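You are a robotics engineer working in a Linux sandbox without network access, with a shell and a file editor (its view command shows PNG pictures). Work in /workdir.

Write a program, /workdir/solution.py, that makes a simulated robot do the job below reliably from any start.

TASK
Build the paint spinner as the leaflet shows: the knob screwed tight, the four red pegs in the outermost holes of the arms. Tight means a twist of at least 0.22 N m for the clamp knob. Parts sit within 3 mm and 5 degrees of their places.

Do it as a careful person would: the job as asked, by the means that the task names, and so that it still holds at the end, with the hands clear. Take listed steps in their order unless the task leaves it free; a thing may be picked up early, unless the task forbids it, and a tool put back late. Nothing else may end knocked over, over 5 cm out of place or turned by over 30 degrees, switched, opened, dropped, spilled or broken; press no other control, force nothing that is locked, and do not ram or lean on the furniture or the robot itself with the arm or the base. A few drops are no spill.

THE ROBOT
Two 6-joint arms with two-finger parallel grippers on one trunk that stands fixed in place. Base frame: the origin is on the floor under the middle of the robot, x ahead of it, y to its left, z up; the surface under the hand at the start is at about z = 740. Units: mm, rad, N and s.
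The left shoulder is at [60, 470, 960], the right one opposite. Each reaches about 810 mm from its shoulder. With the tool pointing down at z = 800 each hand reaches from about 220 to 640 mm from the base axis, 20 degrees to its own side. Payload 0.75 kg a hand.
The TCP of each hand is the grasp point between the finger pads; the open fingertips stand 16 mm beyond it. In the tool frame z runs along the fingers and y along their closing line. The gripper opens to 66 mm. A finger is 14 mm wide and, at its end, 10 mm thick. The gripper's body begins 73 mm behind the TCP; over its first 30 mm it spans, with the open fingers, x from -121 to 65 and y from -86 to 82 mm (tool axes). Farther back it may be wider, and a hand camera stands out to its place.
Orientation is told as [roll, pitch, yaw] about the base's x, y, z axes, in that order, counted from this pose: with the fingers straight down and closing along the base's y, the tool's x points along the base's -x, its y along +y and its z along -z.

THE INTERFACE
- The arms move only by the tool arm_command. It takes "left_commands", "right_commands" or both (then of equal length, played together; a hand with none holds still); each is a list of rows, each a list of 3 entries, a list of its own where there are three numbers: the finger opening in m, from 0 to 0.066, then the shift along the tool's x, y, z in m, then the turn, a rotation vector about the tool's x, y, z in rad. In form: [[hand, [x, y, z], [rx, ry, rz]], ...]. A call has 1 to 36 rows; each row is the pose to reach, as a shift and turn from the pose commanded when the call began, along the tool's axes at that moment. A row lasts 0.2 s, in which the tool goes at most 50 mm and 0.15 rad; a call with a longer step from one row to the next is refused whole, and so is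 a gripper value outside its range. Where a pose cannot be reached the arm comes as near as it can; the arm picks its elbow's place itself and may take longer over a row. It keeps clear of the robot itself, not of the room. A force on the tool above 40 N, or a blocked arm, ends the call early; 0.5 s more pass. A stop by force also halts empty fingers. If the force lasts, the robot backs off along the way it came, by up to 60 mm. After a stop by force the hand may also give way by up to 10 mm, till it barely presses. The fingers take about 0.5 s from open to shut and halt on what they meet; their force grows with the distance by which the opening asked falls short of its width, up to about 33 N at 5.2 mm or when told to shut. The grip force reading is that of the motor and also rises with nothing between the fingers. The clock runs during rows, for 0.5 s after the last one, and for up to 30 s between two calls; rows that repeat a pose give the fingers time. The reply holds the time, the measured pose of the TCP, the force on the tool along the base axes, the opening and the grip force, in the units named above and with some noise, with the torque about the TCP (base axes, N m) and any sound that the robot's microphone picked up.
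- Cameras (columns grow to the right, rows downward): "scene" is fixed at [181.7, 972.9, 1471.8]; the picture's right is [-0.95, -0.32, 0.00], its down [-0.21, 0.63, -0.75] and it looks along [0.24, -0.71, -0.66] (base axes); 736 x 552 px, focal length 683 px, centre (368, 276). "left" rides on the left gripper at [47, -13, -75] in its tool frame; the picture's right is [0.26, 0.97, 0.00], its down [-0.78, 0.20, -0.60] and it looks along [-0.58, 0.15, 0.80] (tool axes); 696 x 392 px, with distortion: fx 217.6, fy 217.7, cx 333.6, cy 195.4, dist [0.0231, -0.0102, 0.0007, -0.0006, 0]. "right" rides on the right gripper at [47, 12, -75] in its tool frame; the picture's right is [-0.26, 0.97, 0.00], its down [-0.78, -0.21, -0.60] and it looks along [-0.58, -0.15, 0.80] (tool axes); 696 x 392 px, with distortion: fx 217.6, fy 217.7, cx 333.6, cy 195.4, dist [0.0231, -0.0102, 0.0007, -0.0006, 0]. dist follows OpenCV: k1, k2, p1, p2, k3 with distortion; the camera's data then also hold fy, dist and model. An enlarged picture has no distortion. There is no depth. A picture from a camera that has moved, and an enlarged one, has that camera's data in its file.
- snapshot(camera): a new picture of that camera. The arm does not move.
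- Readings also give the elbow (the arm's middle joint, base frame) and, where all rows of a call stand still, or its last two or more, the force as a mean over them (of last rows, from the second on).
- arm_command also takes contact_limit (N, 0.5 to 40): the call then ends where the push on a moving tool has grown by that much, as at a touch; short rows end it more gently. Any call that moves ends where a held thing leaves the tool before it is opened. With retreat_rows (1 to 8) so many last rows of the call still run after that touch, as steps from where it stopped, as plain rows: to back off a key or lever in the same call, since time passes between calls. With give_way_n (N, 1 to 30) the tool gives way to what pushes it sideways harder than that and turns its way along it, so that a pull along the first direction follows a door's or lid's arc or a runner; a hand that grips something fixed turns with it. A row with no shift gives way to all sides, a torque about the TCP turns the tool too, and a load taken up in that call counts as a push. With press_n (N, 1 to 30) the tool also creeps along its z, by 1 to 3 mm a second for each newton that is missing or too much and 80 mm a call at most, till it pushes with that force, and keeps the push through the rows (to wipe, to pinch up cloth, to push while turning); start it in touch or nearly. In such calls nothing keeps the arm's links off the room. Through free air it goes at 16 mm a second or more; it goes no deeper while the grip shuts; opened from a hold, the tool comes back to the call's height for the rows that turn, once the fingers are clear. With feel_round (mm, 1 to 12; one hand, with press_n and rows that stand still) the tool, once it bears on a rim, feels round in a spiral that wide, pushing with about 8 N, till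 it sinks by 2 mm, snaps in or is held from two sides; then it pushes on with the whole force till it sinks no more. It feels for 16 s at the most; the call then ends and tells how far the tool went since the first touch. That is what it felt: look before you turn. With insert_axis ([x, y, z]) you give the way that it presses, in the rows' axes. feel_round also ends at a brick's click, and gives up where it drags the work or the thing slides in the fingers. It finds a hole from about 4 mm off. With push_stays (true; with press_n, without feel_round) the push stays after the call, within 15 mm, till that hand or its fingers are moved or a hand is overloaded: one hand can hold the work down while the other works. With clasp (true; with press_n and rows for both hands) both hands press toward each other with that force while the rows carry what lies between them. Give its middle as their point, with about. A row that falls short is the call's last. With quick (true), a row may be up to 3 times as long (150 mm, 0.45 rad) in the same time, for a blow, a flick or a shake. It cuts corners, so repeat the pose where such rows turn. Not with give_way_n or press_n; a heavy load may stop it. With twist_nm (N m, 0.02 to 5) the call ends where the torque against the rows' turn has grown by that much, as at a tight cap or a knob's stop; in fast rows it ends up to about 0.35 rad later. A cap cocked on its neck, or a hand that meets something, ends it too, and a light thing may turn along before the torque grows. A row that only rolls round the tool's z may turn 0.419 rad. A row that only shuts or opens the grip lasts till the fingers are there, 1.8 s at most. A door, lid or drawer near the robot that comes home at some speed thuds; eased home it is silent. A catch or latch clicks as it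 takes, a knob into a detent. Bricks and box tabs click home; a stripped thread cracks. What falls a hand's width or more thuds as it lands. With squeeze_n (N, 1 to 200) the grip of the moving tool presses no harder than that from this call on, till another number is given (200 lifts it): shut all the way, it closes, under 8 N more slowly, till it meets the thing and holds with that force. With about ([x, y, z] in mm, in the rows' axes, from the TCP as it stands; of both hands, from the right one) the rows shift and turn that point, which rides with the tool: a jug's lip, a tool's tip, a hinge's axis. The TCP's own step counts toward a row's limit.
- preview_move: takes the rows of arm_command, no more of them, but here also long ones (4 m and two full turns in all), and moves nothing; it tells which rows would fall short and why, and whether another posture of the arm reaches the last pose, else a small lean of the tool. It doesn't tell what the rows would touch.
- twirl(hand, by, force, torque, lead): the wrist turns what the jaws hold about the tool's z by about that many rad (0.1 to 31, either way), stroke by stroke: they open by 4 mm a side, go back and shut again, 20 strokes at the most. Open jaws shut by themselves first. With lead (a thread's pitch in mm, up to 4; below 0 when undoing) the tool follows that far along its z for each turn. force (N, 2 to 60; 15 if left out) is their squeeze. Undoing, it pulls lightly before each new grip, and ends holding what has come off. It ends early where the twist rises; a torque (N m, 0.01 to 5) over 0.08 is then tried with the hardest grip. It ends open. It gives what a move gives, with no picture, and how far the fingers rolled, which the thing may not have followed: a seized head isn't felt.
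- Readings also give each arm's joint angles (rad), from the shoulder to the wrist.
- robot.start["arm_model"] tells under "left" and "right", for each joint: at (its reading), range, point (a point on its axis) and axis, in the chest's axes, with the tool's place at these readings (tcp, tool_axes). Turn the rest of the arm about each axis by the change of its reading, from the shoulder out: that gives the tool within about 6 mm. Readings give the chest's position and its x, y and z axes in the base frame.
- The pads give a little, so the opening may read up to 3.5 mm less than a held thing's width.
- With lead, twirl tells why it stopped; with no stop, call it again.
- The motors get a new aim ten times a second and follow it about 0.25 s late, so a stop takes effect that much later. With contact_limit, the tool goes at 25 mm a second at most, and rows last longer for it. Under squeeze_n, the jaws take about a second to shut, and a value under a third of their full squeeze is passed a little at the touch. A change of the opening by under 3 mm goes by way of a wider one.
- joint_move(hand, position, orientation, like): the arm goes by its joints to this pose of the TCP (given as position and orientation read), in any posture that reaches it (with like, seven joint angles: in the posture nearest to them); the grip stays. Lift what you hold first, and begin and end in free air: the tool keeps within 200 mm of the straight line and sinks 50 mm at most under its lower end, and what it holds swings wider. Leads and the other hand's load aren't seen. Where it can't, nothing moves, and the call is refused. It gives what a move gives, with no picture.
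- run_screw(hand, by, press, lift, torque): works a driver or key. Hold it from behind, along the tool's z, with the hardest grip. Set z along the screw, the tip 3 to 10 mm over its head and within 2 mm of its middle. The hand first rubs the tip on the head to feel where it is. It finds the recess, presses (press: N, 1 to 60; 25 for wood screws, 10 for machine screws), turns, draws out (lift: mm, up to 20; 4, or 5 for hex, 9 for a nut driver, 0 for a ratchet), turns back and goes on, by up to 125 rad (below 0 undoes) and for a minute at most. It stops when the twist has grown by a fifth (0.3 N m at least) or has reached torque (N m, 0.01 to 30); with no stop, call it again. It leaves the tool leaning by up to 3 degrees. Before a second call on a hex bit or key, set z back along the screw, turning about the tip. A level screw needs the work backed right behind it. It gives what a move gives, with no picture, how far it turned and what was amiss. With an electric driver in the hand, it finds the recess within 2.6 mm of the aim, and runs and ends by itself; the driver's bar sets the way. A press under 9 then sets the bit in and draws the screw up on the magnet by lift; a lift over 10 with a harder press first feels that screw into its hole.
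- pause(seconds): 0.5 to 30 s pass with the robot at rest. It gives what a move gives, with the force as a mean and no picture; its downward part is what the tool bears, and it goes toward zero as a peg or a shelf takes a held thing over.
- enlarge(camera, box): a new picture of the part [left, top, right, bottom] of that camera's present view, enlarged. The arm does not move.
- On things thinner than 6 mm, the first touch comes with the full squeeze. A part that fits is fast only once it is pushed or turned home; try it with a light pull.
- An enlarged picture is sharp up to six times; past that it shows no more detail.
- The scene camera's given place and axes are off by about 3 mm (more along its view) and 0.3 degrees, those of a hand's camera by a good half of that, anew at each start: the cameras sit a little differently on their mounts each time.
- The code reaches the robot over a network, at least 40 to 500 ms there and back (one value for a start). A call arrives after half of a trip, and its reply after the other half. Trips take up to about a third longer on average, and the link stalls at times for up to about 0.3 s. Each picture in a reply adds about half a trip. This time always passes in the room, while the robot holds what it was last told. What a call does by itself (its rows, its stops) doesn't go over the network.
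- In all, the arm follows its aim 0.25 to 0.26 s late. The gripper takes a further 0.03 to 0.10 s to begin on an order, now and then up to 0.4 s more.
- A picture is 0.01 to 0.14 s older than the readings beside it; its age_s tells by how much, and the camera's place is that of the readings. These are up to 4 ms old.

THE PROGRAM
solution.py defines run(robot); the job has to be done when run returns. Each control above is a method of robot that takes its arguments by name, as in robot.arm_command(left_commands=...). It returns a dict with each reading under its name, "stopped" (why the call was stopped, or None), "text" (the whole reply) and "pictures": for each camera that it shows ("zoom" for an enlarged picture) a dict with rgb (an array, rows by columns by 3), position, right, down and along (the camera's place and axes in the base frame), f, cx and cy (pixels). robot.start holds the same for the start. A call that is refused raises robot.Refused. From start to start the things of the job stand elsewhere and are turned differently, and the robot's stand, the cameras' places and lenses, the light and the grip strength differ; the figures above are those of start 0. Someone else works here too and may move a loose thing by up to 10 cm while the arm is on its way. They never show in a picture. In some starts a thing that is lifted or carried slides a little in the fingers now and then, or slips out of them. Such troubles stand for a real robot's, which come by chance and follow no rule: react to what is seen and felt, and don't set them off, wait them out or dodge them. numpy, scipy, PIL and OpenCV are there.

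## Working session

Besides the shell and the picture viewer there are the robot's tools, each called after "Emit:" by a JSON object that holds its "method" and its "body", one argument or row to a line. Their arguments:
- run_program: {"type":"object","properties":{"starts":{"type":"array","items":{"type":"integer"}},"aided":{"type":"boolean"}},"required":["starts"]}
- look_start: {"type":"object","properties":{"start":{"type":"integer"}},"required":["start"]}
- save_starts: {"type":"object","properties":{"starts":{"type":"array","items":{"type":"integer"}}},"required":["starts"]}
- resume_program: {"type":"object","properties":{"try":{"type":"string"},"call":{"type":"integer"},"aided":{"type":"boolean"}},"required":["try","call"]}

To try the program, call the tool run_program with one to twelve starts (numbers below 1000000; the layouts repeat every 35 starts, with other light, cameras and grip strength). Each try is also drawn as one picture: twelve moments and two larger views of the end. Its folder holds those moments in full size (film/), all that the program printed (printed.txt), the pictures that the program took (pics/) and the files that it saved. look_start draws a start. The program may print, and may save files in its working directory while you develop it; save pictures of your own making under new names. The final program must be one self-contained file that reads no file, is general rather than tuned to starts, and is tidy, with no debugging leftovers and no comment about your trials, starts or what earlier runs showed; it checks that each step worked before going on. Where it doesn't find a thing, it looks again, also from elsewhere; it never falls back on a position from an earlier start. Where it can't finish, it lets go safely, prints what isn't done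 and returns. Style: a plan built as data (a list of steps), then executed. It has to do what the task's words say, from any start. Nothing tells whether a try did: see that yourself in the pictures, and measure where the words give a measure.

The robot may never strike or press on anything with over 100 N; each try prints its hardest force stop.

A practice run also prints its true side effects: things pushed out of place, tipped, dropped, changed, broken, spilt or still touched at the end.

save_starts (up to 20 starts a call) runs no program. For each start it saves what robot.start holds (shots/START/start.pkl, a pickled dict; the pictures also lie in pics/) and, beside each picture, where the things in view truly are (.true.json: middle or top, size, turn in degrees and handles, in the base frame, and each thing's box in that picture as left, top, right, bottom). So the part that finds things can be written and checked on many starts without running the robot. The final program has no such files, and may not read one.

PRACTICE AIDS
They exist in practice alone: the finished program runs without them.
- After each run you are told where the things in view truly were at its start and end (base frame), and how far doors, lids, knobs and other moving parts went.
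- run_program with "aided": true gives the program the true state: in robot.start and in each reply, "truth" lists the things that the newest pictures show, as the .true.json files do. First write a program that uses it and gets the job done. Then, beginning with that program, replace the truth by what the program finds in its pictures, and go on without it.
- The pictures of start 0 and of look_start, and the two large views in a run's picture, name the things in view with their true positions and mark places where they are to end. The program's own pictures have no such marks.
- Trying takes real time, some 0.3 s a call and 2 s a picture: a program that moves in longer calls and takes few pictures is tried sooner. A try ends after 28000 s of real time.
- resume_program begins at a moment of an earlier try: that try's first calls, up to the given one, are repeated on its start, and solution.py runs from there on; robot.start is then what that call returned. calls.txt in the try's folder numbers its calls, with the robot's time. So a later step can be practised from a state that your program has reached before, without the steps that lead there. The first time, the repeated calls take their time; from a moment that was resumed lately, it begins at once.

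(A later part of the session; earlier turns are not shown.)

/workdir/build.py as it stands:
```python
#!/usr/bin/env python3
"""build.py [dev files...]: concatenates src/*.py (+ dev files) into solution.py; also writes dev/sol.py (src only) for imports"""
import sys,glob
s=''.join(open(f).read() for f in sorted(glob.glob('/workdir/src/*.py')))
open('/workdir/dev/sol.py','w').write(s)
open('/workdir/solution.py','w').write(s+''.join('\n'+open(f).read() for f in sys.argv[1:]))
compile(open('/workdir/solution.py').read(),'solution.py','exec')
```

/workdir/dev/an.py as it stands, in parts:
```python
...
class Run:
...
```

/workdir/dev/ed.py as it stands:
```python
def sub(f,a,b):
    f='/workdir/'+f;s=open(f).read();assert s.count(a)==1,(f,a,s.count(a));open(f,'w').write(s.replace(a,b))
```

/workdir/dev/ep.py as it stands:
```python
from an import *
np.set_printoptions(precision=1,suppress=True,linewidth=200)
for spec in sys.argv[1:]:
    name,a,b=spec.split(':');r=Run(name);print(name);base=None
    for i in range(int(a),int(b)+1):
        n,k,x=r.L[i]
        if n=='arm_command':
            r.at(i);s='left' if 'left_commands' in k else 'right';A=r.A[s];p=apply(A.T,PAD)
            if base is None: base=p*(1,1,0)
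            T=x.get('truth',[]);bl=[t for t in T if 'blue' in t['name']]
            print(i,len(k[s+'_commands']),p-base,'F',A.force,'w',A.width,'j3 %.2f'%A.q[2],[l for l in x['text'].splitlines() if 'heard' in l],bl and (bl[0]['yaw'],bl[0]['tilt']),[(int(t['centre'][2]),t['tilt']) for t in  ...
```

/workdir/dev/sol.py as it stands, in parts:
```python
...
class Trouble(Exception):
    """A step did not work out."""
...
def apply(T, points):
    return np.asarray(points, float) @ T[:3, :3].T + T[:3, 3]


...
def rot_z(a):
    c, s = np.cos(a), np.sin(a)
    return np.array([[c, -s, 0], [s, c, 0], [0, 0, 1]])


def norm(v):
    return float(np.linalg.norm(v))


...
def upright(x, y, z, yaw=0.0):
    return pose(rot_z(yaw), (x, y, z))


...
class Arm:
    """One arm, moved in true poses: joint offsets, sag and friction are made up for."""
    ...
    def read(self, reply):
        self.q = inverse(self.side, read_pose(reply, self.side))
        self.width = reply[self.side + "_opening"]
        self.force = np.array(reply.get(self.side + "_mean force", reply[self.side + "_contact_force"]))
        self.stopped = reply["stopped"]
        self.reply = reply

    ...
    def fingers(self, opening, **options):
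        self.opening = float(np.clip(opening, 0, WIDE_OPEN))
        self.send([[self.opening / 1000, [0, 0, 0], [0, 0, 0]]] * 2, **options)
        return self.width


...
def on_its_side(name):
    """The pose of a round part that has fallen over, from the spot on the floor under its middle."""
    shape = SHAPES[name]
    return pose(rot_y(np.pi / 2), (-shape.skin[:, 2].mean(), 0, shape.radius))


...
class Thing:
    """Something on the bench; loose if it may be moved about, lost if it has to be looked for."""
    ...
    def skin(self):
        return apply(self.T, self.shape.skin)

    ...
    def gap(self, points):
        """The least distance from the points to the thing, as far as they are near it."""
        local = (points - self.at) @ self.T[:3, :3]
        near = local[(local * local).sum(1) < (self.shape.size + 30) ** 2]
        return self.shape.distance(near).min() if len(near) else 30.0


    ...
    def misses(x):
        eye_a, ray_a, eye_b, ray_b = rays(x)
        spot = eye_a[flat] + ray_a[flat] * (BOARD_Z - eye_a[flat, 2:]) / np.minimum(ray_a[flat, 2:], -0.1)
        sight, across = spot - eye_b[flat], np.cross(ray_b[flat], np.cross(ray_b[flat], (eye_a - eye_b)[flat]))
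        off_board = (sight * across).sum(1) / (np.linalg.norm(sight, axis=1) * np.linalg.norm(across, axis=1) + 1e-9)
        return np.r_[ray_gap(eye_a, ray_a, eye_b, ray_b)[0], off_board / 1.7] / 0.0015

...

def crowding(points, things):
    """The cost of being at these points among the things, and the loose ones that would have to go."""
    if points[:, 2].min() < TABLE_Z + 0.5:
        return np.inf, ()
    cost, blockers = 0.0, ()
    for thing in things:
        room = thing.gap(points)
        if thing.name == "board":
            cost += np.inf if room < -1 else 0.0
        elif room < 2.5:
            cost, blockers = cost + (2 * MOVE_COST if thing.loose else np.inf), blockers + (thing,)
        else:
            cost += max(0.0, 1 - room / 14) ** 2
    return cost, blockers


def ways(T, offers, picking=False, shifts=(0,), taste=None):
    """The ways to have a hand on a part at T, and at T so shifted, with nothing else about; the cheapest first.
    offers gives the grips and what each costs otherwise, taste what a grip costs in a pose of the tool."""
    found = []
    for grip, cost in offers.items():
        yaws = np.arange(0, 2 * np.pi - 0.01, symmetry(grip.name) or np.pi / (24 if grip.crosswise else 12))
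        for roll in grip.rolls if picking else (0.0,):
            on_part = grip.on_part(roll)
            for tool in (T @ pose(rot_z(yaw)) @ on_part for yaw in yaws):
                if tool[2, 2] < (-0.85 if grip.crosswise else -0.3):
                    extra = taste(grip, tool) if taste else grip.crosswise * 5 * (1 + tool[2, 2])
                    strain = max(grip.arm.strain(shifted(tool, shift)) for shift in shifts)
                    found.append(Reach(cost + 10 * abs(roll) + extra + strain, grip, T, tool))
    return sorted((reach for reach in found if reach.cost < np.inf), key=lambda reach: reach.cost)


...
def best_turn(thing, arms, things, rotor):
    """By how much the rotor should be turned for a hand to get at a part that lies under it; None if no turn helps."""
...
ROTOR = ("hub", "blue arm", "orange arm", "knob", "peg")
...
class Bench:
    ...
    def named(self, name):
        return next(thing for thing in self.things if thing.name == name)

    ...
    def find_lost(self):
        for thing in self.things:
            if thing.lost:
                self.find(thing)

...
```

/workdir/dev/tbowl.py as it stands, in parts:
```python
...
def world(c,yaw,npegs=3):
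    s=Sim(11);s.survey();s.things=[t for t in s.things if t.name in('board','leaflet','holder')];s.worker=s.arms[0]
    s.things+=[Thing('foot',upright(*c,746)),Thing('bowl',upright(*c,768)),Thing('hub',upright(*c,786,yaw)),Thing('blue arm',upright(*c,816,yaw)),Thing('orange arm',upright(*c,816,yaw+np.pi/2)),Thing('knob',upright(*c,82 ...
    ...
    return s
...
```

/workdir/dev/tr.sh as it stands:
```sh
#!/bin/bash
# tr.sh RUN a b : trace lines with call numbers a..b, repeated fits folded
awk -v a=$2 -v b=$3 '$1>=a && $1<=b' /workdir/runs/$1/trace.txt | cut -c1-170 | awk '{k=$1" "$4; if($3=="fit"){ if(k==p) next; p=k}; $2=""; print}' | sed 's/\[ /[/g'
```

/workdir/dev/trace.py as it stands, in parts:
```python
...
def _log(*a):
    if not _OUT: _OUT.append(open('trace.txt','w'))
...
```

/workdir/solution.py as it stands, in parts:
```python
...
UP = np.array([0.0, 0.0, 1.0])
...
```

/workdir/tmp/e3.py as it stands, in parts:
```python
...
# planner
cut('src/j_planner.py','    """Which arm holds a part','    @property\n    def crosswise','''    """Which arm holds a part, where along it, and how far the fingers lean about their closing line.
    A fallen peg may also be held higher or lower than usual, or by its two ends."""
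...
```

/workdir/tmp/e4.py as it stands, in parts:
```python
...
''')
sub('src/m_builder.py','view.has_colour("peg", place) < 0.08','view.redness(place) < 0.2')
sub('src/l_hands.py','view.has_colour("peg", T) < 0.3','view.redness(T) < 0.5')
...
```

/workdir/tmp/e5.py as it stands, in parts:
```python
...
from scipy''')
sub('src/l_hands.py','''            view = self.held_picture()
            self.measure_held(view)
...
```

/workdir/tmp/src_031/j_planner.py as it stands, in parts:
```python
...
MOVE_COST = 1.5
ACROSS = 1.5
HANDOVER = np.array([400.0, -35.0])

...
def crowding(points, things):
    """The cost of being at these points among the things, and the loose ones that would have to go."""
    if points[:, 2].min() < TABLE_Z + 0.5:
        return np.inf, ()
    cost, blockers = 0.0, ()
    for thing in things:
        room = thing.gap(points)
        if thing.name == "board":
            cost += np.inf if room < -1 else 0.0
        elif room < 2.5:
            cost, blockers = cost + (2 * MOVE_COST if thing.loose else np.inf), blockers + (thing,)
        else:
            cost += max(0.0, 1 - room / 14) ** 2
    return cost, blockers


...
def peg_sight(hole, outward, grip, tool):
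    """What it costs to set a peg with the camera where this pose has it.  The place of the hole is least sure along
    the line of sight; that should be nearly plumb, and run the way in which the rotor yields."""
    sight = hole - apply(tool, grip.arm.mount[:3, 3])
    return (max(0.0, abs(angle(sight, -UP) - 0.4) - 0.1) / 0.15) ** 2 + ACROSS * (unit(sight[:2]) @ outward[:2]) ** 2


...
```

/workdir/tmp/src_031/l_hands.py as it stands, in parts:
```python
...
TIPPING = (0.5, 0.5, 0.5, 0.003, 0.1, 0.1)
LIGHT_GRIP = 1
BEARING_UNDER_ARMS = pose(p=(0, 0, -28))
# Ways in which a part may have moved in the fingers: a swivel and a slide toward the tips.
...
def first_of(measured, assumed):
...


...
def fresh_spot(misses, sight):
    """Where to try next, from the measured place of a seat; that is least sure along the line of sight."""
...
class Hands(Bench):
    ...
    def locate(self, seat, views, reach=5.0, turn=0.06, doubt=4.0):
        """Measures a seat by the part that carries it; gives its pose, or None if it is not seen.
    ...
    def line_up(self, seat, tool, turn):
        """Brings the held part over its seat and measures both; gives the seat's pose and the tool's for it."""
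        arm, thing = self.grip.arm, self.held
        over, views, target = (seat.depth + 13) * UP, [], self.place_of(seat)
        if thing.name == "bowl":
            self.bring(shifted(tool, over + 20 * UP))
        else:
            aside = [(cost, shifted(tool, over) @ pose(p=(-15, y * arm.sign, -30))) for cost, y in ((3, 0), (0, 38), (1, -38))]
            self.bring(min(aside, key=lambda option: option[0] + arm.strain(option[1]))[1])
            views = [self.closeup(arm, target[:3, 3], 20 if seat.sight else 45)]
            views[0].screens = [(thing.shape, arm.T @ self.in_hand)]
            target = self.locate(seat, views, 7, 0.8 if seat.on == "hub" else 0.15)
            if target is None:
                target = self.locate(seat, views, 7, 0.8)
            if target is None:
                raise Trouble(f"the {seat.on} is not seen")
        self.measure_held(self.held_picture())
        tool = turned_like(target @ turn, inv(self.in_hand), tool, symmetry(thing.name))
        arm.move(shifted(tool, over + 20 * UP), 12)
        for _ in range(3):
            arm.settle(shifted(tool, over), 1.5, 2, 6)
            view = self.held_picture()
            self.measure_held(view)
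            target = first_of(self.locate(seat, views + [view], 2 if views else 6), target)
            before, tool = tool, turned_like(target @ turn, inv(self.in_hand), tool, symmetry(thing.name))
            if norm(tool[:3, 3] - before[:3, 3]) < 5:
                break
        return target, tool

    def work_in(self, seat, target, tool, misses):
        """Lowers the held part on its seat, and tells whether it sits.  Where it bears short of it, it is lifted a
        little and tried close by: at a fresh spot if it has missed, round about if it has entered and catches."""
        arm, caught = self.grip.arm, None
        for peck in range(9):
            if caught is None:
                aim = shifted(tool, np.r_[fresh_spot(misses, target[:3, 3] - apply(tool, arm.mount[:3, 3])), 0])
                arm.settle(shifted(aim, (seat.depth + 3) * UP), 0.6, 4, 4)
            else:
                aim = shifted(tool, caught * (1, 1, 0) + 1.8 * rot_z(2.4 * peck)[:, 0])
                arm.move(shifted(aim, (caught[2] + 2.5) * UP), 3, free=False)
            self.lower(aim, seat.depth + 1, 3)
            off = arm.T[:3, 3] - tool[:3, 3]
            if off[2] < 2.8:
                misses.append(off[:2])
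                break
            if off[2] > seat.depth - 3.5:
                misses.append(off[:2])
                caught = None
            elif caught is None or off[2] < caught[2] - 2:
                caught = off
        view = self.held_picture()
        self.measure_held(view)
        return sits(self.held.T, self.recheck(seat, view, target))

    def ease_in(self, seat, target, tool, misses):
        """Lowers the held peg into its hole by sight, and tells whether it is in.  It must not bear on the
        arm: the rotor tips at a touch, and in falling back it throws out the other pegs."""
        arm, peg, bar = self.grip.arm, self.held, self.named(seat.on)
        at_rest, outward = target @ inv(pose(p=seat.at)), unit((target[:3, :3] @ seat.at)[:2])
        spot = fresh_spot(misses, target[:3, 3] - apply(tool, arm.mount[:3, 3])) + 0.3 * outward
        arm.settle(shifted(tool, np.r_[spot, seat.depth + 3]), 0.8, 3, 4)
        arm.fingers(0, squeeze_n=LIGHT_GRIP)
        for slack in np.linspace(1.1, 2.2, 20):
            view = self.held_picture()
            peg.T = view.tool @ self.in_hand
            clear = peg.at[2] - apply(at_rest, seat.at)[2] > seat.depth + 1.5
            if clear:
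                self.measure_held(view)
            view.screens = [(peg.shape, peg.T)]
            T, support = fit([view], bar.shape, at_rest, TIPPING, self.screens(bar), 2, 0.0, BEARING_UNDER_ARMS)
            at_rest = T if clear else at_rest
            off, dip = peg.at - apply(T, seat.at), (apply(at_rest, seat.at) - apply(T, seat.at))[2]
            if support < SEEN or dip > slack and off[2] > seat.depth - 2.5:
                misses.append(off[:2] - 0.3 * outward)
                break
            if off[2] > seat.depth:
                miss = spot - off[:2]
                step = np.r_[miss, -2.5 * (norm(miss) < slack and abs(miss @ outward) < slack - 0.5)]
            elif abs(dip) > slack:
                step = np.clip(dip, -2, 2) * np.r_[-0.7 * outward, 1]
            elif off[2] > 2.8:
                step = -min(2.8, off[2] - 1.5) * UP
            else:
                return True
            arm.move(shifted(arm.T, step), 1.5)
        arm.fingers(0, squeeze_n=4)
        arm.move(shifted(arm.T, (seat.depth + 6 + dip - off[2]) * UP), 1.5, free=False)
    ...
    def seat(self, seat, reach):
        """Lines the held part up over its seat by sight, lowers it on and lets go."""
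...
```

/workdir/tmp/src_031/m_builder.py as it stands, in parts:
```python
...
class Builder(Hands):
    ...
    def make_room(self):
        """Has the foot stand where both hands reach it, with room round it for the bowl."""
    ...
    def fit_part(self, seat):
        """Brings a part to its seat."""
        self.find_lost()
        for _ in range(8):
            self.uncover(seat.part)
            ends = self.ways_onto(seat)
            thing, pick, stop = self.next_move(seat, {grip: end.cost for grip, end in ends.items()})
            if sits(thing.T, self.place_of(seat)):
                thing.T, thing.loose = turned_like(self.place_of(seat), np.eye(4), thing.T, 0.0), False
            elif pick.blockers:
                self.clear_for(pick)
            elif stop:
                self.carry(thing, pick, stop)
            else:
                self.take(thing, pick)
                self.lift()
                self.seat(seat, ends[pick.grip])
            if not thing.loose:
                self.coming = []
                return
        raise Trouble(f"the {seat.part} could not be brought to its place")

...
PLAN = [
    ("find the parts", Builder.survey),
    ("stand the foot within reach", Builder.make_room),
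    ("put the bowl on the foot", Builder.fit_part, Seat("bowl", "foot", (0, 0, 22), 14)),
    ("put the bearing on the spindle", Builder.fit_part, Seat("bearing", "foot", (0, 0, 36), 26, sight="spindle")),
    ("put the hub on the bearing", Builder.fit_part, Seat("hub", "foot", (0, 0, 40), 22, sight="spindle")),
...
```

```bash
cd /workdir; ./dev/tr.sh 031_start50 880 925 | head -60; cd dev;  python ep.py 031_start50:888:906 2>&1 | cut -c1-200
```

```text
882  fit peg 0.79 d [-0.8 0.8 -1.4] tilt 0.5 err[0.9 6. -1.4] t0
885  fit peg 0.76 d [0.2 0.1 -1.9] tilt 0.4 err[1.1 6.1 -1.9] t0
903  TROUBLE the fingers do not get round the peg
903  free_hand
903  empty_holes
903  lookout
910  fit orange arm 0.99 d [1.1 -0.9 -0.1] tilt 0.3 err[-3.7 1.8 -0.1] t0
911  fit orange arm 1.00 d [-0.2 -0.1 0.2] tilt 0.1 err[-3.9 1.7 0.2] t0
911  fit peg 0.74 d [-0.6 1.3 0.2] tilt 2.8 err[-3.4 2.6 0.4] t0
911  sits True [1.2 -0.7 0.2] tilt 2.7
911  seen_on True colour 1.00
912  fit orange arm 1.00 d [0.1 0.3 -0.5] tilt 0.1 err[-3.8 2. -0.5] t0
912  fit peg 0.83 d [-0.3 0.4 -0.4] tilt 0.3 err[-5.2 0.8 -0.9] t0
912  sits True [0.5 -0.2 -0.4] tilt 0.4
912  seen_on True colour 1.00
912  lookout
917  fit orange arm 0.99 d [-0.6 0.6 0.4] tilt 1.2 err[-4.4 2.4 0.4] t0
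918  fit blue arm 1.00 d [-0.3 -0.1 0.4] tilt 0.2 err[-4.7 2.4 0.4] t0
918  fit peg 0.83 d [0.1 -0.5 -0. ] tilt 1.0 err[-4. 1.1 0.3] t0
918  sits True [0.3 0.4 -0. ] tilt 0.8
918  seen_on True colour 1.00
918  fit_part peg(-92, 0, 1)
918  sits False [331.7 407.6 -72.9] tilt 0.4
918  take peg[647. -236. 744.] r0/0.30(0.2)@[647. -236.]
924  fit peg 0.68 d [0.4 0.2 -1.7] tilt 0.4 err[1.7 6.2 -3.6] t0
031_start50
888 2 [  0.    0.  774.6] F [ 8.   1.7 -2.6] w 26.8 j3 0.86 [] (-126.0, 0) [(837, 0), (837, 0), (837, 0)]
889 2 [ -1.6   0.7 775.5] F [12.5  4.3 -3. ] w 26.8 j3 0.87 [] (-126.0, 0) [(837, 0), (837, 0), (837, 0)]
890 6 [ -1.5   0.8 768.3] F [1.8 1.  2.4] w 26.8 j3 0.88 [] (-126.0, 0) [(837, 0), (837, 0), (837, 0)]
891 2 [ -4.1  -0.3 764.5] F [ 8.6  3.9 -1.3] w 26.8 j3 0.90 [] (-126.0, 0) [(837, 0), (837, 0), (837, 0)]
892 3 [ -2.9   0.  773.6] F [ 0.4  0.  -4.2] w 26.8 j3 0.90 [] (-126.0, 0) [(837, 0), (837, 0), (837, 0)]
893 2 [ -4.   -0.5 773.5] F [-8.9 -2.8  0.4] w 26.8 j3 0.90 [] (-126.0, 0) [(837, 0), (837, 0), (837, 0)]
894 2 [ -3.7  -0.2 771.2] F [-10.3  -4.4   0.1] w 26.8 j3 0.88 [] (-126.0, 0) [(837, 0), (837, 0), (837, 0)]
895 2 [ -3.3   0.4 771.6] F [-6.9 -2.3  0.8] w 26.8 j3 0.88 [] (-126.0, 0) [(837, 0), (837, 0), (837, 0)]
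896 3 [  0.9   2.1 768.3] F [-7.2 -2.3  1.3] w 26.8 j3 0.86 [] (-126.0, 0) [(837, 0), (837, 0), (837, 0)]
897 2 [ -2.6   1.  765.1] F [11.3  3.7 -3.1] w 26.8 j3 0.87 [] (-126.0, 0) [(837, 0), (837, 0), (837, 0)]
898 2 [ -3.1   0.7 764.5] F [ 0.4 -0.4 -0.1] w 26.8 j3 0.87 [] (-126.0, 0) [(837, 0), (837, 0), (837, 0)]
899 3 [  0.5   2.1 774.5] F [-0.1  0.  -3.1] w 26.8 j3 0.85 [] (-126.0, 0) [(837, 0), (837, 0), (837, 0)]
900 2 [ -1.7   1.1 774.3] F [12.4  4.1 -1.8] w 26.8 j3 0.87 [] (-126.0, 0) [(837, 0), (837, 0), (837, 0)]
901 3 [ -4.7  -1.1 760.3] F [-7.2 -3.2  2. ] w 26.8 j3 0.88 [] (-126.0, 0) [(837, 0), (837, 0), (837, 0)]
902 7 [  2.4   2.2 772.8] F [ 4.7  1.7 -3.2] w 26.8 j3 0.86 [] (-126.0, 0) [(837, 0), (837, 0), (837, 0)]
903 2 [  3.    1.5 773.4] F [-7.6 -3.2 -0.2] w 26.8 j3 0.86 [] (-126.0, 0) [(837, 0), (837, 0), (837, 0)]
904 21 [-393.7 -281.  1017.8] F [ 4.  -0.3  0.7] w 26.8 j3 2.15 [] (-126.0, 0) [(837, 0), (837, 0), (837, 0)]
906 16 [-172.3  447.6  989.2] F [-8.9  4.4 -3.1] w 65.9 j3 0.82 [] (-126.0, 0) [(837, 0), (837, 0), (837, 0)]
```

```bash
cd /workdir
cat > tmp/e10.py <<'E'
import sys;sys.path.insert(0,'dev')
from ed import sub
f='src/l_hands.py'
sub(f,'''        spot = fresh_spot(misses, target[:3, 3] - apply(tool, arm.mount[:3, 3])) + 0.3 * outward
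''','''        spot = (0.3 - (0.5 * np.sign(misses[-1] @ outward - 0.3) if misses else 0.0)) * outward
''')
sub(f,'''        for slack in np.linspace(1.1, 2.2, 20):
''','''        for slack in np.linspace(1.0, 2.0, 28):
''')
sub(f,'''                misses.append(off[:2] - 0.3 * outward)
                break
            if off[2] > seat.depth:
                miss = spot - off[:2]
                step = np.r_[miss, -2.5 * (norm(miss) < slack and abs(miss @ outward) < slack - 0.5)]
''','''                misses.append(off[:2])
                break
            if off[2] > seat.depth - 1.6:
                miss = spot - off[:2]
                ready = abs(miss @ outward) < slack / 2 and norm(miss) < 1.2 * slack and off[2] < seat.depth + 1.6
                rise = seat.depth + (-2.6 if ready else 0.4) - off[2]
                step = np.r_[miss, rise * (abs(rise) > 0.8)]
''')
sub(f,'''        arm.fingers(0, squeeze_n=LIGHT_GRIP)
''','''        arm.fingers(0, squeeze_n=1)
''')
sub(f,'''LIGHT_GRIP = 1
''','')
E
python tmp/e10.py; for s in 36 37 41 77 48 49 50 53 54 56; do awk '/line_up bowl/{f=1} /check_seated bowl/{f=0} f&&/fit foot/{printf "%s ",$5}' runs/031_start$s/trace.txt; echo; done; ./dev/tr.sh 031_start50 1225 1262 | grep -v "fit " | head -30; cat dev/tb3.py
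```

```text
0.80 
0.76 
0.77 
0.79 
0.74 
0.80 
0.83 
0.78 
0.82 
0.78 
1225  empty_holes
1225  lookout
1231  sits True [-0.2 0.2 0.3] tilt 0.8
1231  seen_on True colour 1.00
1232  sits True [-0.1 0.3 0.4] tilt 0.9
1232  seen_on True colour 1.00
1233  sits True [0.5 -0.2 -0.3] tilt 0.4
1233  seen_on True colour 1.00
1233  lookout
1238  find peg[463. 115. 858.]
1238  lookout
1242  lookout
1246  fit_part peg(92, 0, 1)
1246  push_rotor -0.13
1257  look_at_rotor
1261  TROUBLE the peg is out of reach
1261  extra: the peg is out of reach
1261  EXTRA DONE [([518.0, 124.0, 837.0], 0), ([448.0, 122.0, 780.0], 90), ([529.0, 254.0, 837.0], 0), ([401.0, 265.0, 837.0], 0)]
1261  free_hand
from tbowl import *
rng=np.random.default_rng(int(sys.argv[1]))
def push(s,turn,rotor):
    axis=s.named('blue arm').T.copy();s.log.append('push %.2f'%turn)
    arm,way=s.worker,np.sign(turn)
    paths=[[axis @ pose(rot_z(k * np.pi / 2 + a)) @ tool_pose((58, -14.4 * way, 8.5), yaw) @ pose(p=-PAD) for a in np.linspace(-0.17 * way, turn, int(abs(turn) / 0.035) + 6)] for k in range(4) for yaw in (0, np.pi)]
    s.log.append('(%.1f)'%min(max(arm.strain(T) for T in p) for p in paths))
    for t in rotor: t.T=axis@pose(rot_z(turn))@inv(axis)@t.T
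Sim.push_rotor=push
for k in range(int(sys.argv[2])):
    c=[(455,192),(340,240),(400,215)][k%3];s=world(c,rng.uniform(0,6.3),3);s.log=[]
    r=rng.uniform(45,112);a=rng.uniform(0,6.3);yaw=rng.uniform(0,6.3);lying=k%5>0
    T=upright(*(np.array(c)+r*rot_z(a)[:2,0]),771,yaw)@(on_its_side('peg') if lying else np.eye(4))
    peg=Thing('peg',T,True)
    if s.named('bowl').gap(peg.skin[peg.skin[:,2]>775])<0: continue
    s.things.append(peg);t=time.time()
    try:
        s.fit_pegs(PLAN[-2][2])
    except Trouble as e: s.log.append('FAIL %s'%e)
    print('r%.0f rel%.0f %s %.0fs'%(r,np.degrees(wrap(yaw-a)),'ly' if lying else 'up',time.time()-t),'; '.join(s.log),flush=True)
```

```bash
cd /workdir/dev; cat tbowl.py; cat ../src/e_shapes.py | sed -n 1,102p; python - <<'E'
from an import *
for name,a,b in(('031_start50',1238,1261),('031_start54',1200,1243),('031_start36',1290,1346)):
    r=Run(name)
    print(name)
    for n,nm,g,T,q,v in r.F:
        if a<=n<=b and nm=='peg' and q>0.5 and T[2,3]<790 and T[2,3]>765: print(n,'%.2f'%q,T[:3,3],'axis',np.round(T[:3,2],2))
    print([ (t['name'],t['centre'],t['yaw']) for t in r.L[b][2]['truth'] if 'arm' in t['name'] or 'bowl' in t['name']])
E
```

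```text
import sys;sys.path.insert(0,'dev')
from tplan import *
np.set_printoptions(precision=1,suppress=True,linewidth=200)
def world(c,yaw,npegs=3):
    s=Sim(11);s.survey();s.things=[t for t in s.things if t.name in('board','leaflet','holder')];s.worker=s.arms[0]
    s.things+=[Thing('foot',upright(*c,746)),Thing('bowl',upright(*c,768)),Thing('hub',upright(*c,786,yaw)),Thing('blue arm',upright(*c,816,yaw)),Thing('orange arm',upright(*c,816,yaw+np.pi/2)),Thing('knob',upright(*c,828))]
    s.things+=[Thing('peg',upright(*(np.array(c)+92*rot_z(yaw+k*np.pi/2)[:2,0]),817)) for k in range(1,1+npegs)]
    return s
if __name__=='__main__':
    s=world((475,189),np.radians(55),3);peg=Thing('peg',upright(453,276,771),True);s.things.append(peg)
    for g in any_grip('peg',s.arms[:1]):
        best=[]
        for yaw in np.arange(24)*np.pi/12:
            tool=peg.T@pose(rot_z(yaw))@g.on_part();P=hand_points(g.arm,tool,g.opening)
            for nm,Q in(('at',P),('up',np.vstack([P[::3]+25*UP,P[::3]+50*UP]))):
                gaps={t.name:t.gap(Q) for t in s.but(peg)};k=min(gaps,key=gaps.get)
                if nm=='at': e=[round(gaps[k],1),k,round(yaw,2),round(g.arm.strain(tool),1)]
                else: e+=[round(gaps[k],1),k]
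            best.append(e)
        print(g.lean,max(best,key=lambda e:min(e[0],e[4])))


# ---------------------------------------------------------------- shapes

def slab_span(start, step, low, high):
    """The stretch of t in which start + t * step lies between low and high."""
    step = np.where(abs(step) < 1e-9, 1e-9, step)
    a, b = (low - start) / step, (high - start) / step
    return np.minimum(a, b), np.maximum(a, b)


def circle_span(start, step, radius):
    """The stretch of t in which start + t * step lies in a circle round the origin."""
    a, b = (step * step).sum(1) + 1e-12, (start * step).sum(1)
    root = np.sqrt(np.maximum(b * b - a * ((start * start).sum(1) - radius ** 2), 0))
    return (-b - root) / a, (-b + root) / a


def circle(x, y, z, radius, spacing):
    """Points on a level circle, and its direction at each."""
    a = np.linspace(0, 2 * np.pi, max(10, int(2 * np.pi * radius / spacing)), endpoint=False)
    return np.c_[x + radius * np.cos(a), y + radius * np.sin(a), z + 0 * a], np.c_[-np.sin(a), np.cos(a), 0 * a]


def segment(a, b, spacing):
    """Points on a line, and its direction at each."""
    a, b = np.array(a, float), np.array(b, float)
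    count = max(1, int(norm(b - a) / spacing))
    return a + (np.arange(count)[:, None] + 0.5) / count * (b - a), np.tile(unit(b - a), (count, 1))


def steps(low, high, spacing):
    return np.linspace(low, high, int(np.ceil((high - low) / spacing)) + 1)


class Shape:
    """A solid of boxes (low, high) and rounds (z0, z1, radius, bore) about its z, with the edges
    that pictures show of it: rings (x, y, z, radius), flanks of cones (z0, z1, r0, r1) and lines."""

    def __init__(self, boxes=(), rounds=(), rings=(), flanks=(), lines=(), spacing=5.0):
        self.boxes = [np.sort(np.array(box, float), axis=0) for box in boxes]
        self.rounds, self.rings, self.flanks, self.lines = rounds, rings, flanks, lines
        skin = [np.array(line, float) for line in lines]
        for low, high in self.boxes:
            grid = np.array(list(itertools.product(*(steps(a, b, spacing) for a, b in zip(low, high)))))
            skin.append(grid[(np.isclose(grid, low) | np.isclose(grid, high)).any(1)])
        for z0, z1, radius, _ in rounds:
            skin += [circle(0, 0, z, radius, spacing)[0] for z in steps(z0, z1, spacing)]
        self.skin = np.vstack(skin)
        self.size = np.linalg.norm(self.skin, axis=1).max()
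        self.radius = np.linalg.norm(self.skin[:, :2], axis=1).max()

    def distance(self, points):
        """How far each point is from the solid; below zero inside it."""
        radial = np.hypot(points[:, 0], points[:, 1])
        beyond = [np.maximum(low - points, points - high) for low, high in self.boxes]
        beyond += [np.c_[np.maximum(radial - radius, bore - radial if bore else -np.inf),
                         np.maximum(z0 - points[:, 2], points[:, 2] - z1)] for z0, z1, radius, bore in self.rounds]
        return np.min([np.linalg.norm(np.maximum(d, 0), axis=1) + np.minimum(d.max(1), 0) for d in beyond], axis=0)

    def hides(self, points, eye, margin):
        """Whether the solid, grown by margin, stands between each point and the eye."""
        step, hidden = eye - points, np.zeros(len(points), bool)
        for low, high in self.boxes:
            enter, leave = slab_span(points, step, low - margin, high + margin)
            hidden |= np.minimum(leave.min(1), 1) > np.maximum(enter.max(1), 0)
        for z0, z1, radius, bore in self.rounds:
            a, b = slab_span(points[:, 2], step[:, 2], z0 - margin, z1 + margin)
            c, d = circle_span(points[:, :2], step[:, :2], radius + margin)
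            enter, leave = np.maximum(np.maximum(a, c), 0), np.minimum(np.minimum(b, d), 1)
            c, d = circle_span(points[:, :2], step[:, :2], max(bore - margin, 0) if bore else 0)
            hidden |= (leave > enter) & ((enter < c) | (leave > d))
        return hidden

    def edges(self, eye, spacing):
        """Points on the edges that face the eye, and the edge's direction at each."""
        parts = [circle(*ring, spacing) for ring in self.rings] + [segment(a, b, spacing) for a, b in self.lines]
        for z0, z1, r0, r1 in self.flanks:
            graze = (r0 + (r1 - r0) * (eye[2] - z0) / (z1 - z0)) / max(norm(eye[:2]), 1e-6)
            for sign in (-1, 1) if abs(graze) < 0.95 else ():
                out = rot_z(heading(eye) + sign * np.arccos(graze))[:, 0]
                parts.append(segment(r0 * out + z0 * UP, r1 * out + z1 * UP, spacing))
        points, directions = (np.vstack(part) for part in zip(*parts))
        seen = ~self.hides(points, eye, -0.3)
        return points[seen], directions[seen]


@functools.lru_cache(maxsize=None)
def hand_skin(sign, opening):
    """Points on the hand, in its tool axes: rail, camera, rear bracket, the fingers in slices, motor and wrist."""
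    boxes = [((-35, -86, -103), (33, 86, -73)), ((22, -28 * sign, -97), (66, 4 * sign, -71)), ((-121, -32, -140), (-40, 32, -96))]
    for way, z in itertools.product((-1, 1), steps(-73, 16, 5)):
        x0, x1, inner, outer = (np.interp(-z, -FINGER[:, 0], FINGER[:, k]) for k in (1, 2, 3, 4))
        boxes.append(((x0, way * (opening / 2 + inner), z), (x1, way * (opening / 2 + outer + 0.5), z)))
    farther = [((-42, -32, -140), (25, 32, -73)), ((-40, -40, -235), (40, 40, -140))]
    return np.vstack([Shape(boxes, spacing=10.0).skin, Shape(farther, spacing=16.0).skin])


def plan_gap(points, cloud):
    """How far each point lies outside the outline of a cloud of points, seen from above."""
    sides = ConvexHull(cloud[:, :2]).equations
    return (points[..., :2] @ sides[:, :2].T + sides[:, 2]).max(-1)
031_start50
1242 0.74 [462.6 113.5 778. ] axis [-0.9  0.5  0.1]
1242 0.76 [462.6 113.5 778.2] axis [-0.9  0.5  0.1]
1246 0.77 [462.2 114.4 778.3] axis [-0.9  0.5 -0. ]
1246 0.70 [462.1 113.6 778. ] axis [-0.9  0.5 -0. ]
1246 0.82 [462.2 114.5 778.2] axis [-0.9  0.5 -0. ]
[('splash bowl', [459.0, 194.0, 810.0], -69.0), ('blue spinner arm', [459.0, 194.0, 822.0], -139.0), ('orange spinner arm', [459.0, 194.0, 822.0], -50.0)]
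031_start54
[('splash bowl', [345.0, 172.0, 810.0], -152.0), ('blue spinner arm', [345.0, 172.0, 822.0], -117.0), ('orange spinner arm', [345.0, 172.0, 822.0], 151.0)]
031_start36
1302 0.89 [512.9 269.3 781.5] axis [ 0.3 -1.  -0.1]
1302 0.89 [512.9 269.3 781.6] axis [ 0.3 -1.  -0.1]
1306 0.87 [513.  268.7 780.4] axis [ 0.3 -1.  -0. ]
1306 0.89 [513.1 269.  780.5] axis [ 0.2 -1.  -0. ]
1306 0.86 [513.  268.4 779.7] axis [ 0.3 -1.  -0. ]
1310 0.77 [409.3 213.4 779.4] axis [ 0.1  1.  -0. ]
1310 0.81 [409.7 213.7 778.8] axis [ 0.1  1.  -0. ]
1314 0.82 [512.9 269.  779.7] axis [ 0.2 -1.   0. ]
1314 0.80 [409.6 213.2 781.7] axis [ 0.   1.  -0.1]
1314 0.79 [409.9 213.5 781.3] axis [ 0.   1.  -0.1]
1314 0.79 [409.6 213.2 781.6] axis [ 0.   1.  -0.1]
1318 0.79 [514.2 268.9 777.8] axis [ 0.2 -1.  -0. ]
1318 0.86 [409.5 213.6 779.8] axis [ 0.1  1.  -0. ]
1318 0.81 [442.7 231.5 769.5] axis [0. 0. 1.]
1318 0.63 [411.  245.3 771.1] axis [ 0. -0.  1.]
1318 0.77 [442.7 231.5 769.3] axis [0. 0. 1.]
1322 0.86 [513.  268.9 778.7] axis [ 0.2 -1.  -0. ]
1322 0.83 [408.4 213.5 778.3] axis [ 0.1  1.  -0. ]
1322 0.65 [442.1 231.1 772.8] axis [-0.  0.  1.]
1322 0.78 [471.3 218.5 780.7] axis [-0.9  0.4 -0. ]
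1322 0.52 [412.  244.4 768.4] axis [0.  0.1 1. ]
1322 0.78 [471.7 218.7 780.6] axis [-0.9  0.4 -0. ]
1326 0.83 [513.  268.9 779.4] axis [ 0.2 -1.  -0. ]
1326 0.81 [408.7 214.2 778.5] axis [0.1 1.  0. ]
1326 0.77 [471.2 218.4 780.4] axis [-0.9  0.4 -0. ]
1326 0.53 [441.5 231.1 771.9] axis [0. 0. 1.]
1326 0.78 [471.6 218.7 780. ] axis [-0.9  0.4 -0. ]
1330 0.83 [513.  268.9 779.4] axis [ 0.2 -1.  -0. ]
1330 0.85 [408.8 213.8 778.4] axis [0.1 1.  0. ]
1330 0.81 [471.1 218.  778.9] axis [-0.9  0.4  0. ]
1330 0.83 [471.3 218.3 778.6] axis [-0.9  0.4  0. ]
1330 0.82 [471.1 217.9 778.3] axis [-0.9  0.4  0.1]
[('splash bowl', [440.0, 192.0, 810.0], 142.0), ('blue spinner arm', [441.0, 193.0, 822.0], 84.0), ('orange spinner arm', [441.0, 193.0, 822.0], -7.0)]
```

```bash
cd /workdir; ./build.py >/dev/null; cat > dev/tmap.py <<'E'
from tbowl import *
import sol
def feas(c,r,rel,a,npegs=3):
    s=world(c,0.3,npegs)
    T=upright(*(np.array(c)+r*rot_z(a)[:2,0]),771,a+rel)@on_its_side('peg')
    peg=Thing('peg',T,True)
    if s.named('bowl').gap(peg.skin[peg.skin[:,2]>775])<-0.5: return '.'
    rotor=[t for t in s.things if t.name in ROTOR]
    return '#' if sol.best_turn(peg,s.arms,[t for t in s.things if t not in rotor],rotor) is not None else '-'
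def fmap(a):
    for rel in range(0,181,30):
        print('%3d'%rel,' '.join(feas((400,215),r,np.radians(rel),a) for r in range(36,114,7)),flush=True)
if __name__=='__main__':
    m=float(sys.argv[1])
    src=open('/workdir/dev/sol.py').read()
    code=src[src.index('def crowding'):src.index('def ways(')].replace('room < 2.5','room < (%f if thing.name=="bowl" else 2.5)'%m)
    exec(code,sol.__dict__)
    print('   ',*range(36,114,7));fmap(2.0)
E
(time python dev/tmap.py 2.5) > tmp/m1.txt 2>&1 & (time python dev/tmap.py -1) > tmp/m2.txt 2>&1; wait; cat tmp/m1.txt tmp/m2.txt
```

```text
Still running in the background as job /tmp/bash_jobs.1000/4e5472a53745 (pid 3932).
```

```bash
cd /workdir; cat tmp/m1.txt tmp/m2.txt
```

```text
    36 43 50 57 64 71 78 85 92 99 106 113
  0 . . - # # # # # # # - .
 30 . - - - # # # # # # . .
 60 - - - # # # # - - - - .
 90 - - - - - # - - - - - -
120 - - - # # # # - - - - .
150 . - - - # # # # # # . .
180 . - - - # # # # # - . .

real	8m0.438s
user	7m49.622s
sys	0m0.241s
    36 43 50 57 64 71 78 85 92 99 106 113
  0 . . - # # # # # # # # .
 30 . - # # # # # # # # . .
 60 - - - # # # # # # # - .
 90 - - - - - # # # # - - #
120 - - - # # # # # # # # .
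150 . - - - # # # # # # . .
```

```bash
cd /workdir; pkill -f tmap.py; cat > tmp/e11.py <<'E'
import sys;sys.path.insert(0,'dev')
from ed import sub
f='src/j_planner.py'
sub(f,'''    """The cost of being at these points among the things, and the loose ones that would have to go."""
''','''    """The cost of being at these points among the things, and the loose ones that would have to go.
    As a last resort the fingers may brush the wall of the bowl."""
''')
sub(f,'''        elif room < 2.5:
            cost, blockers = cost + (2 * MOVE_COST if thing.loose else np.inf), blockers + (thing,)
        else:
            cost += max(0.0, 1 - room / 14) ** 2
''','''        elif room > 2.5:
            cost += max(0.0, 1 - room / 14) ** 2
        elif thing.loose:
            cost, blockers = cost + 2 * MOVE_COST, blockers + (thing,)
        else:
            cost += 9 - room if thing.name == "bowl" and room > -1 else np.inf
''')
sub(f,'''ACROSS = 1.5
''','')
sub(f,'''+ ACROSS * (unit''','''+ 1.5 * (unit''')
f='src/l_hands.py'
sub(f,'''            target = first_of(self.locate(seat, views + [view], 2 if views else 6), target)
''','''            measured = self.locate(seat, views + [view], 2 if views else 6)
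            if measured is None and not views:
                foot = self.named("foot")
                foot.loose = foot.lost = True
                raise Trouble("the foot is not seen under the bowl")
            target = first_of(measured, target)
''')
f='src/m_builder.py'
sub(f,'''        """Brings a part to its seat."""
        self.find_lost()
''','''        """Brings a part to its seat."""
        if self.named("foot").loose:
            self.make_room()
        self.find_lost()
''')
E
python tmp/e11.py; ./build.py; cat > dev/extra.py <<'E'


# ---- dev: extra practice once the job is done
_GENTLE=[0];_fingers=Arm.fingers
def _fing(self,opening,**k):
    if _GENTLE[0] and opening==0 and not k: k=dict(squeeze_n=2)
    return _fingers(self,opening,**k)
Arm.fingers=_fing
def _state(self):
    return [(t['centre'],t['tilt']) for t in (self.robot.truth or []) if t['name']=='carrier peg']
def _extra(self,seats):
    _log('NATURAL DONE',_state(self));print('natural done at',self.robot.t,_state(self))
PLAN.insert(len(PLAN)-1,('extra',_extra,PLAN[-2][2]))
E
grep -n "def ease_in" -A48 src/l_hands.py; timeout 300 python dev/tplan.py 4 10 2>&1 | tail -5 | cut -c1-300
```

```text
258:    def ease_in(self, seat, target, tool, misses):
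259-        """Lowers the held peg into its hole by sight, and tells whether it is in.  It must not bear on the
260-        arm: the rotor tips at a touch, and in falling back it throws out the other pegs."""
261-        arm, peg, bar = self.grip.arm, self.held, self.named(seat.on)
262-        at_rest, outward = target @ inv(pose(p=seat.at)), unit((target[:3, :3] @ seat.at)[:2])
263-        spot = (0.3 - (0.5 * np.sign(misses[-1] @ outward - 0.3) if misses else 0.0)) * outward
264-        arm.settle(shifted(tool, np.r_[spot, seat.depth + 3]), 0.8, 3, 4)
265-        arm.fingers(0, squeeze_n=1)
266-        for slack in np.linspace(1.0, 2.0, 28):
267-            view = self.held_picture()
268-            peg.T = view.tool @ self.in_hand
269-            clear = peg.at[2] - apply(at_rest, seat.at)[2] > seat.depth + 1.5
270-            if clear:
271-                self.measure_held(view)
272-            view.screens = [(peg.shape, peg.T)]
273-            T, support = fit([view], bar.shape, at_rest, TIPPING, self.screens(bar), 2, 0.0, BEARING_UNDER_ARMS)
274-            at_rest = T if clear else at_rest
275-            off, dip = peg.at - apply(T, seat.at), (apply(at_rest, seat.at) - apply(T, seat.at))[2]
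276-            if support < SEEN or dip > slack and off[2] > seat.depth - 2.5:
277-                misses.append(off[:2])
278-                break
279-            if off[2] > seat.depth - 1.6:
280-                miss = spot - off[:2]
281-                ready = abs(miss @ outward) < slack / 2 and norm(miss) < 1.2 * slack and off[2] < seat.depth + 1.6
282-                rise = seat.depth + (-2.6 if ready else 0.4) - off[2]
283-                step = np.r_[miss, rise * (abs(rise) > 0.8)]
284-            elif abs(dip) > slack:
285-                step = np.clip(dip, -2, 2) * np.r_[-0.7 * outward, 1]
286-            elif off[2] > 2.8:
287-                step = -min(2.8, off[2] - 1.5) * UP
288-            else:
289-                return True
290-            arm.move(shifted(arm.T, step), 1.5)
291-        arm.fingers(0, squeeze_n=4)
292-        arm.move(shifted(arm.T, (seat.depth + 6 + dip - off[2]) * UP), 1.5, free=False)
293-        arm.fingers(0, squeeze_n=200)
294-        return False
295-
296-    def seat(self, seat, reach):
297-        """Lines the held part up over its seat by sight, lowers it on and lets go."""
298-        arm, thing, tool, misses = self.grip.arm, self.held, reach.tool, []
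299-        turn = pose((inv(self.named(seat.on).T) @ reach.T)[:3, :3])
300-        for _ in range(4):
301-            target, tool = self.line_up(seat, tool, turn)
302-            if (self.ease_in if thing.name == "peg" else self.work_in)(seat, target, tool, misses):
303-                break
304-            self.lift(max(0.0, tool[2, 3] + seat.depth + 10 - arm.T[2, 3]))
305-        else:
306-            raise Trouble(f"the {thing.name} does not go on")
4 16 23s slide 31 l0/0.00(0.0) 
     [405. 212.] ['l-0.15 s15 a81 j2.0', 'l0.30 s36 a84 j1.7', 'l0.00 s22 a89 j1.3', 'l-0.15 s15 a81 j1.8']
10 16 20s aside bearing l0/0.00(0.0)>l0/0.00(0.0) 
     [342. 261.] ['l0.00 s22 a89 j1.6', 'l0.30 s36 a84 j2.3', 'l0.15 s29 a86 j2.1', 'l0.15 s29 a78 j2.1']
```

```bash
cd /workdir; cat > tmp/e12.py <<'E'
import sys;sys.path.insert(0,'dev')
from ed import sub
f='src/l_hands.py'
sub(f,'(-2.6 if ready else 0.4)','(-2.4 if ready else 0.4)')
sub(f,'-min(2.8, off[2] - 1.5) * UP','-min(2.8, off[2] - 1.5, seat.depth - 0.5 - off[2]) * UP')
E
python tmp/e12.py; ./build.py dev/rec.py dev/trace.py dev/extra.py; python -c "import ast;ast.parse(open('solution.py').read())"; cp -r src tmp/src_032; df -h /workdir | tail -1; free -m | head -2
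```

```text
/dev/vda        252G  5.4G   76G   7% /
               total        used        free      shared  buff/cache   available
Mem:            3987         401        3329          13         495        3586
```

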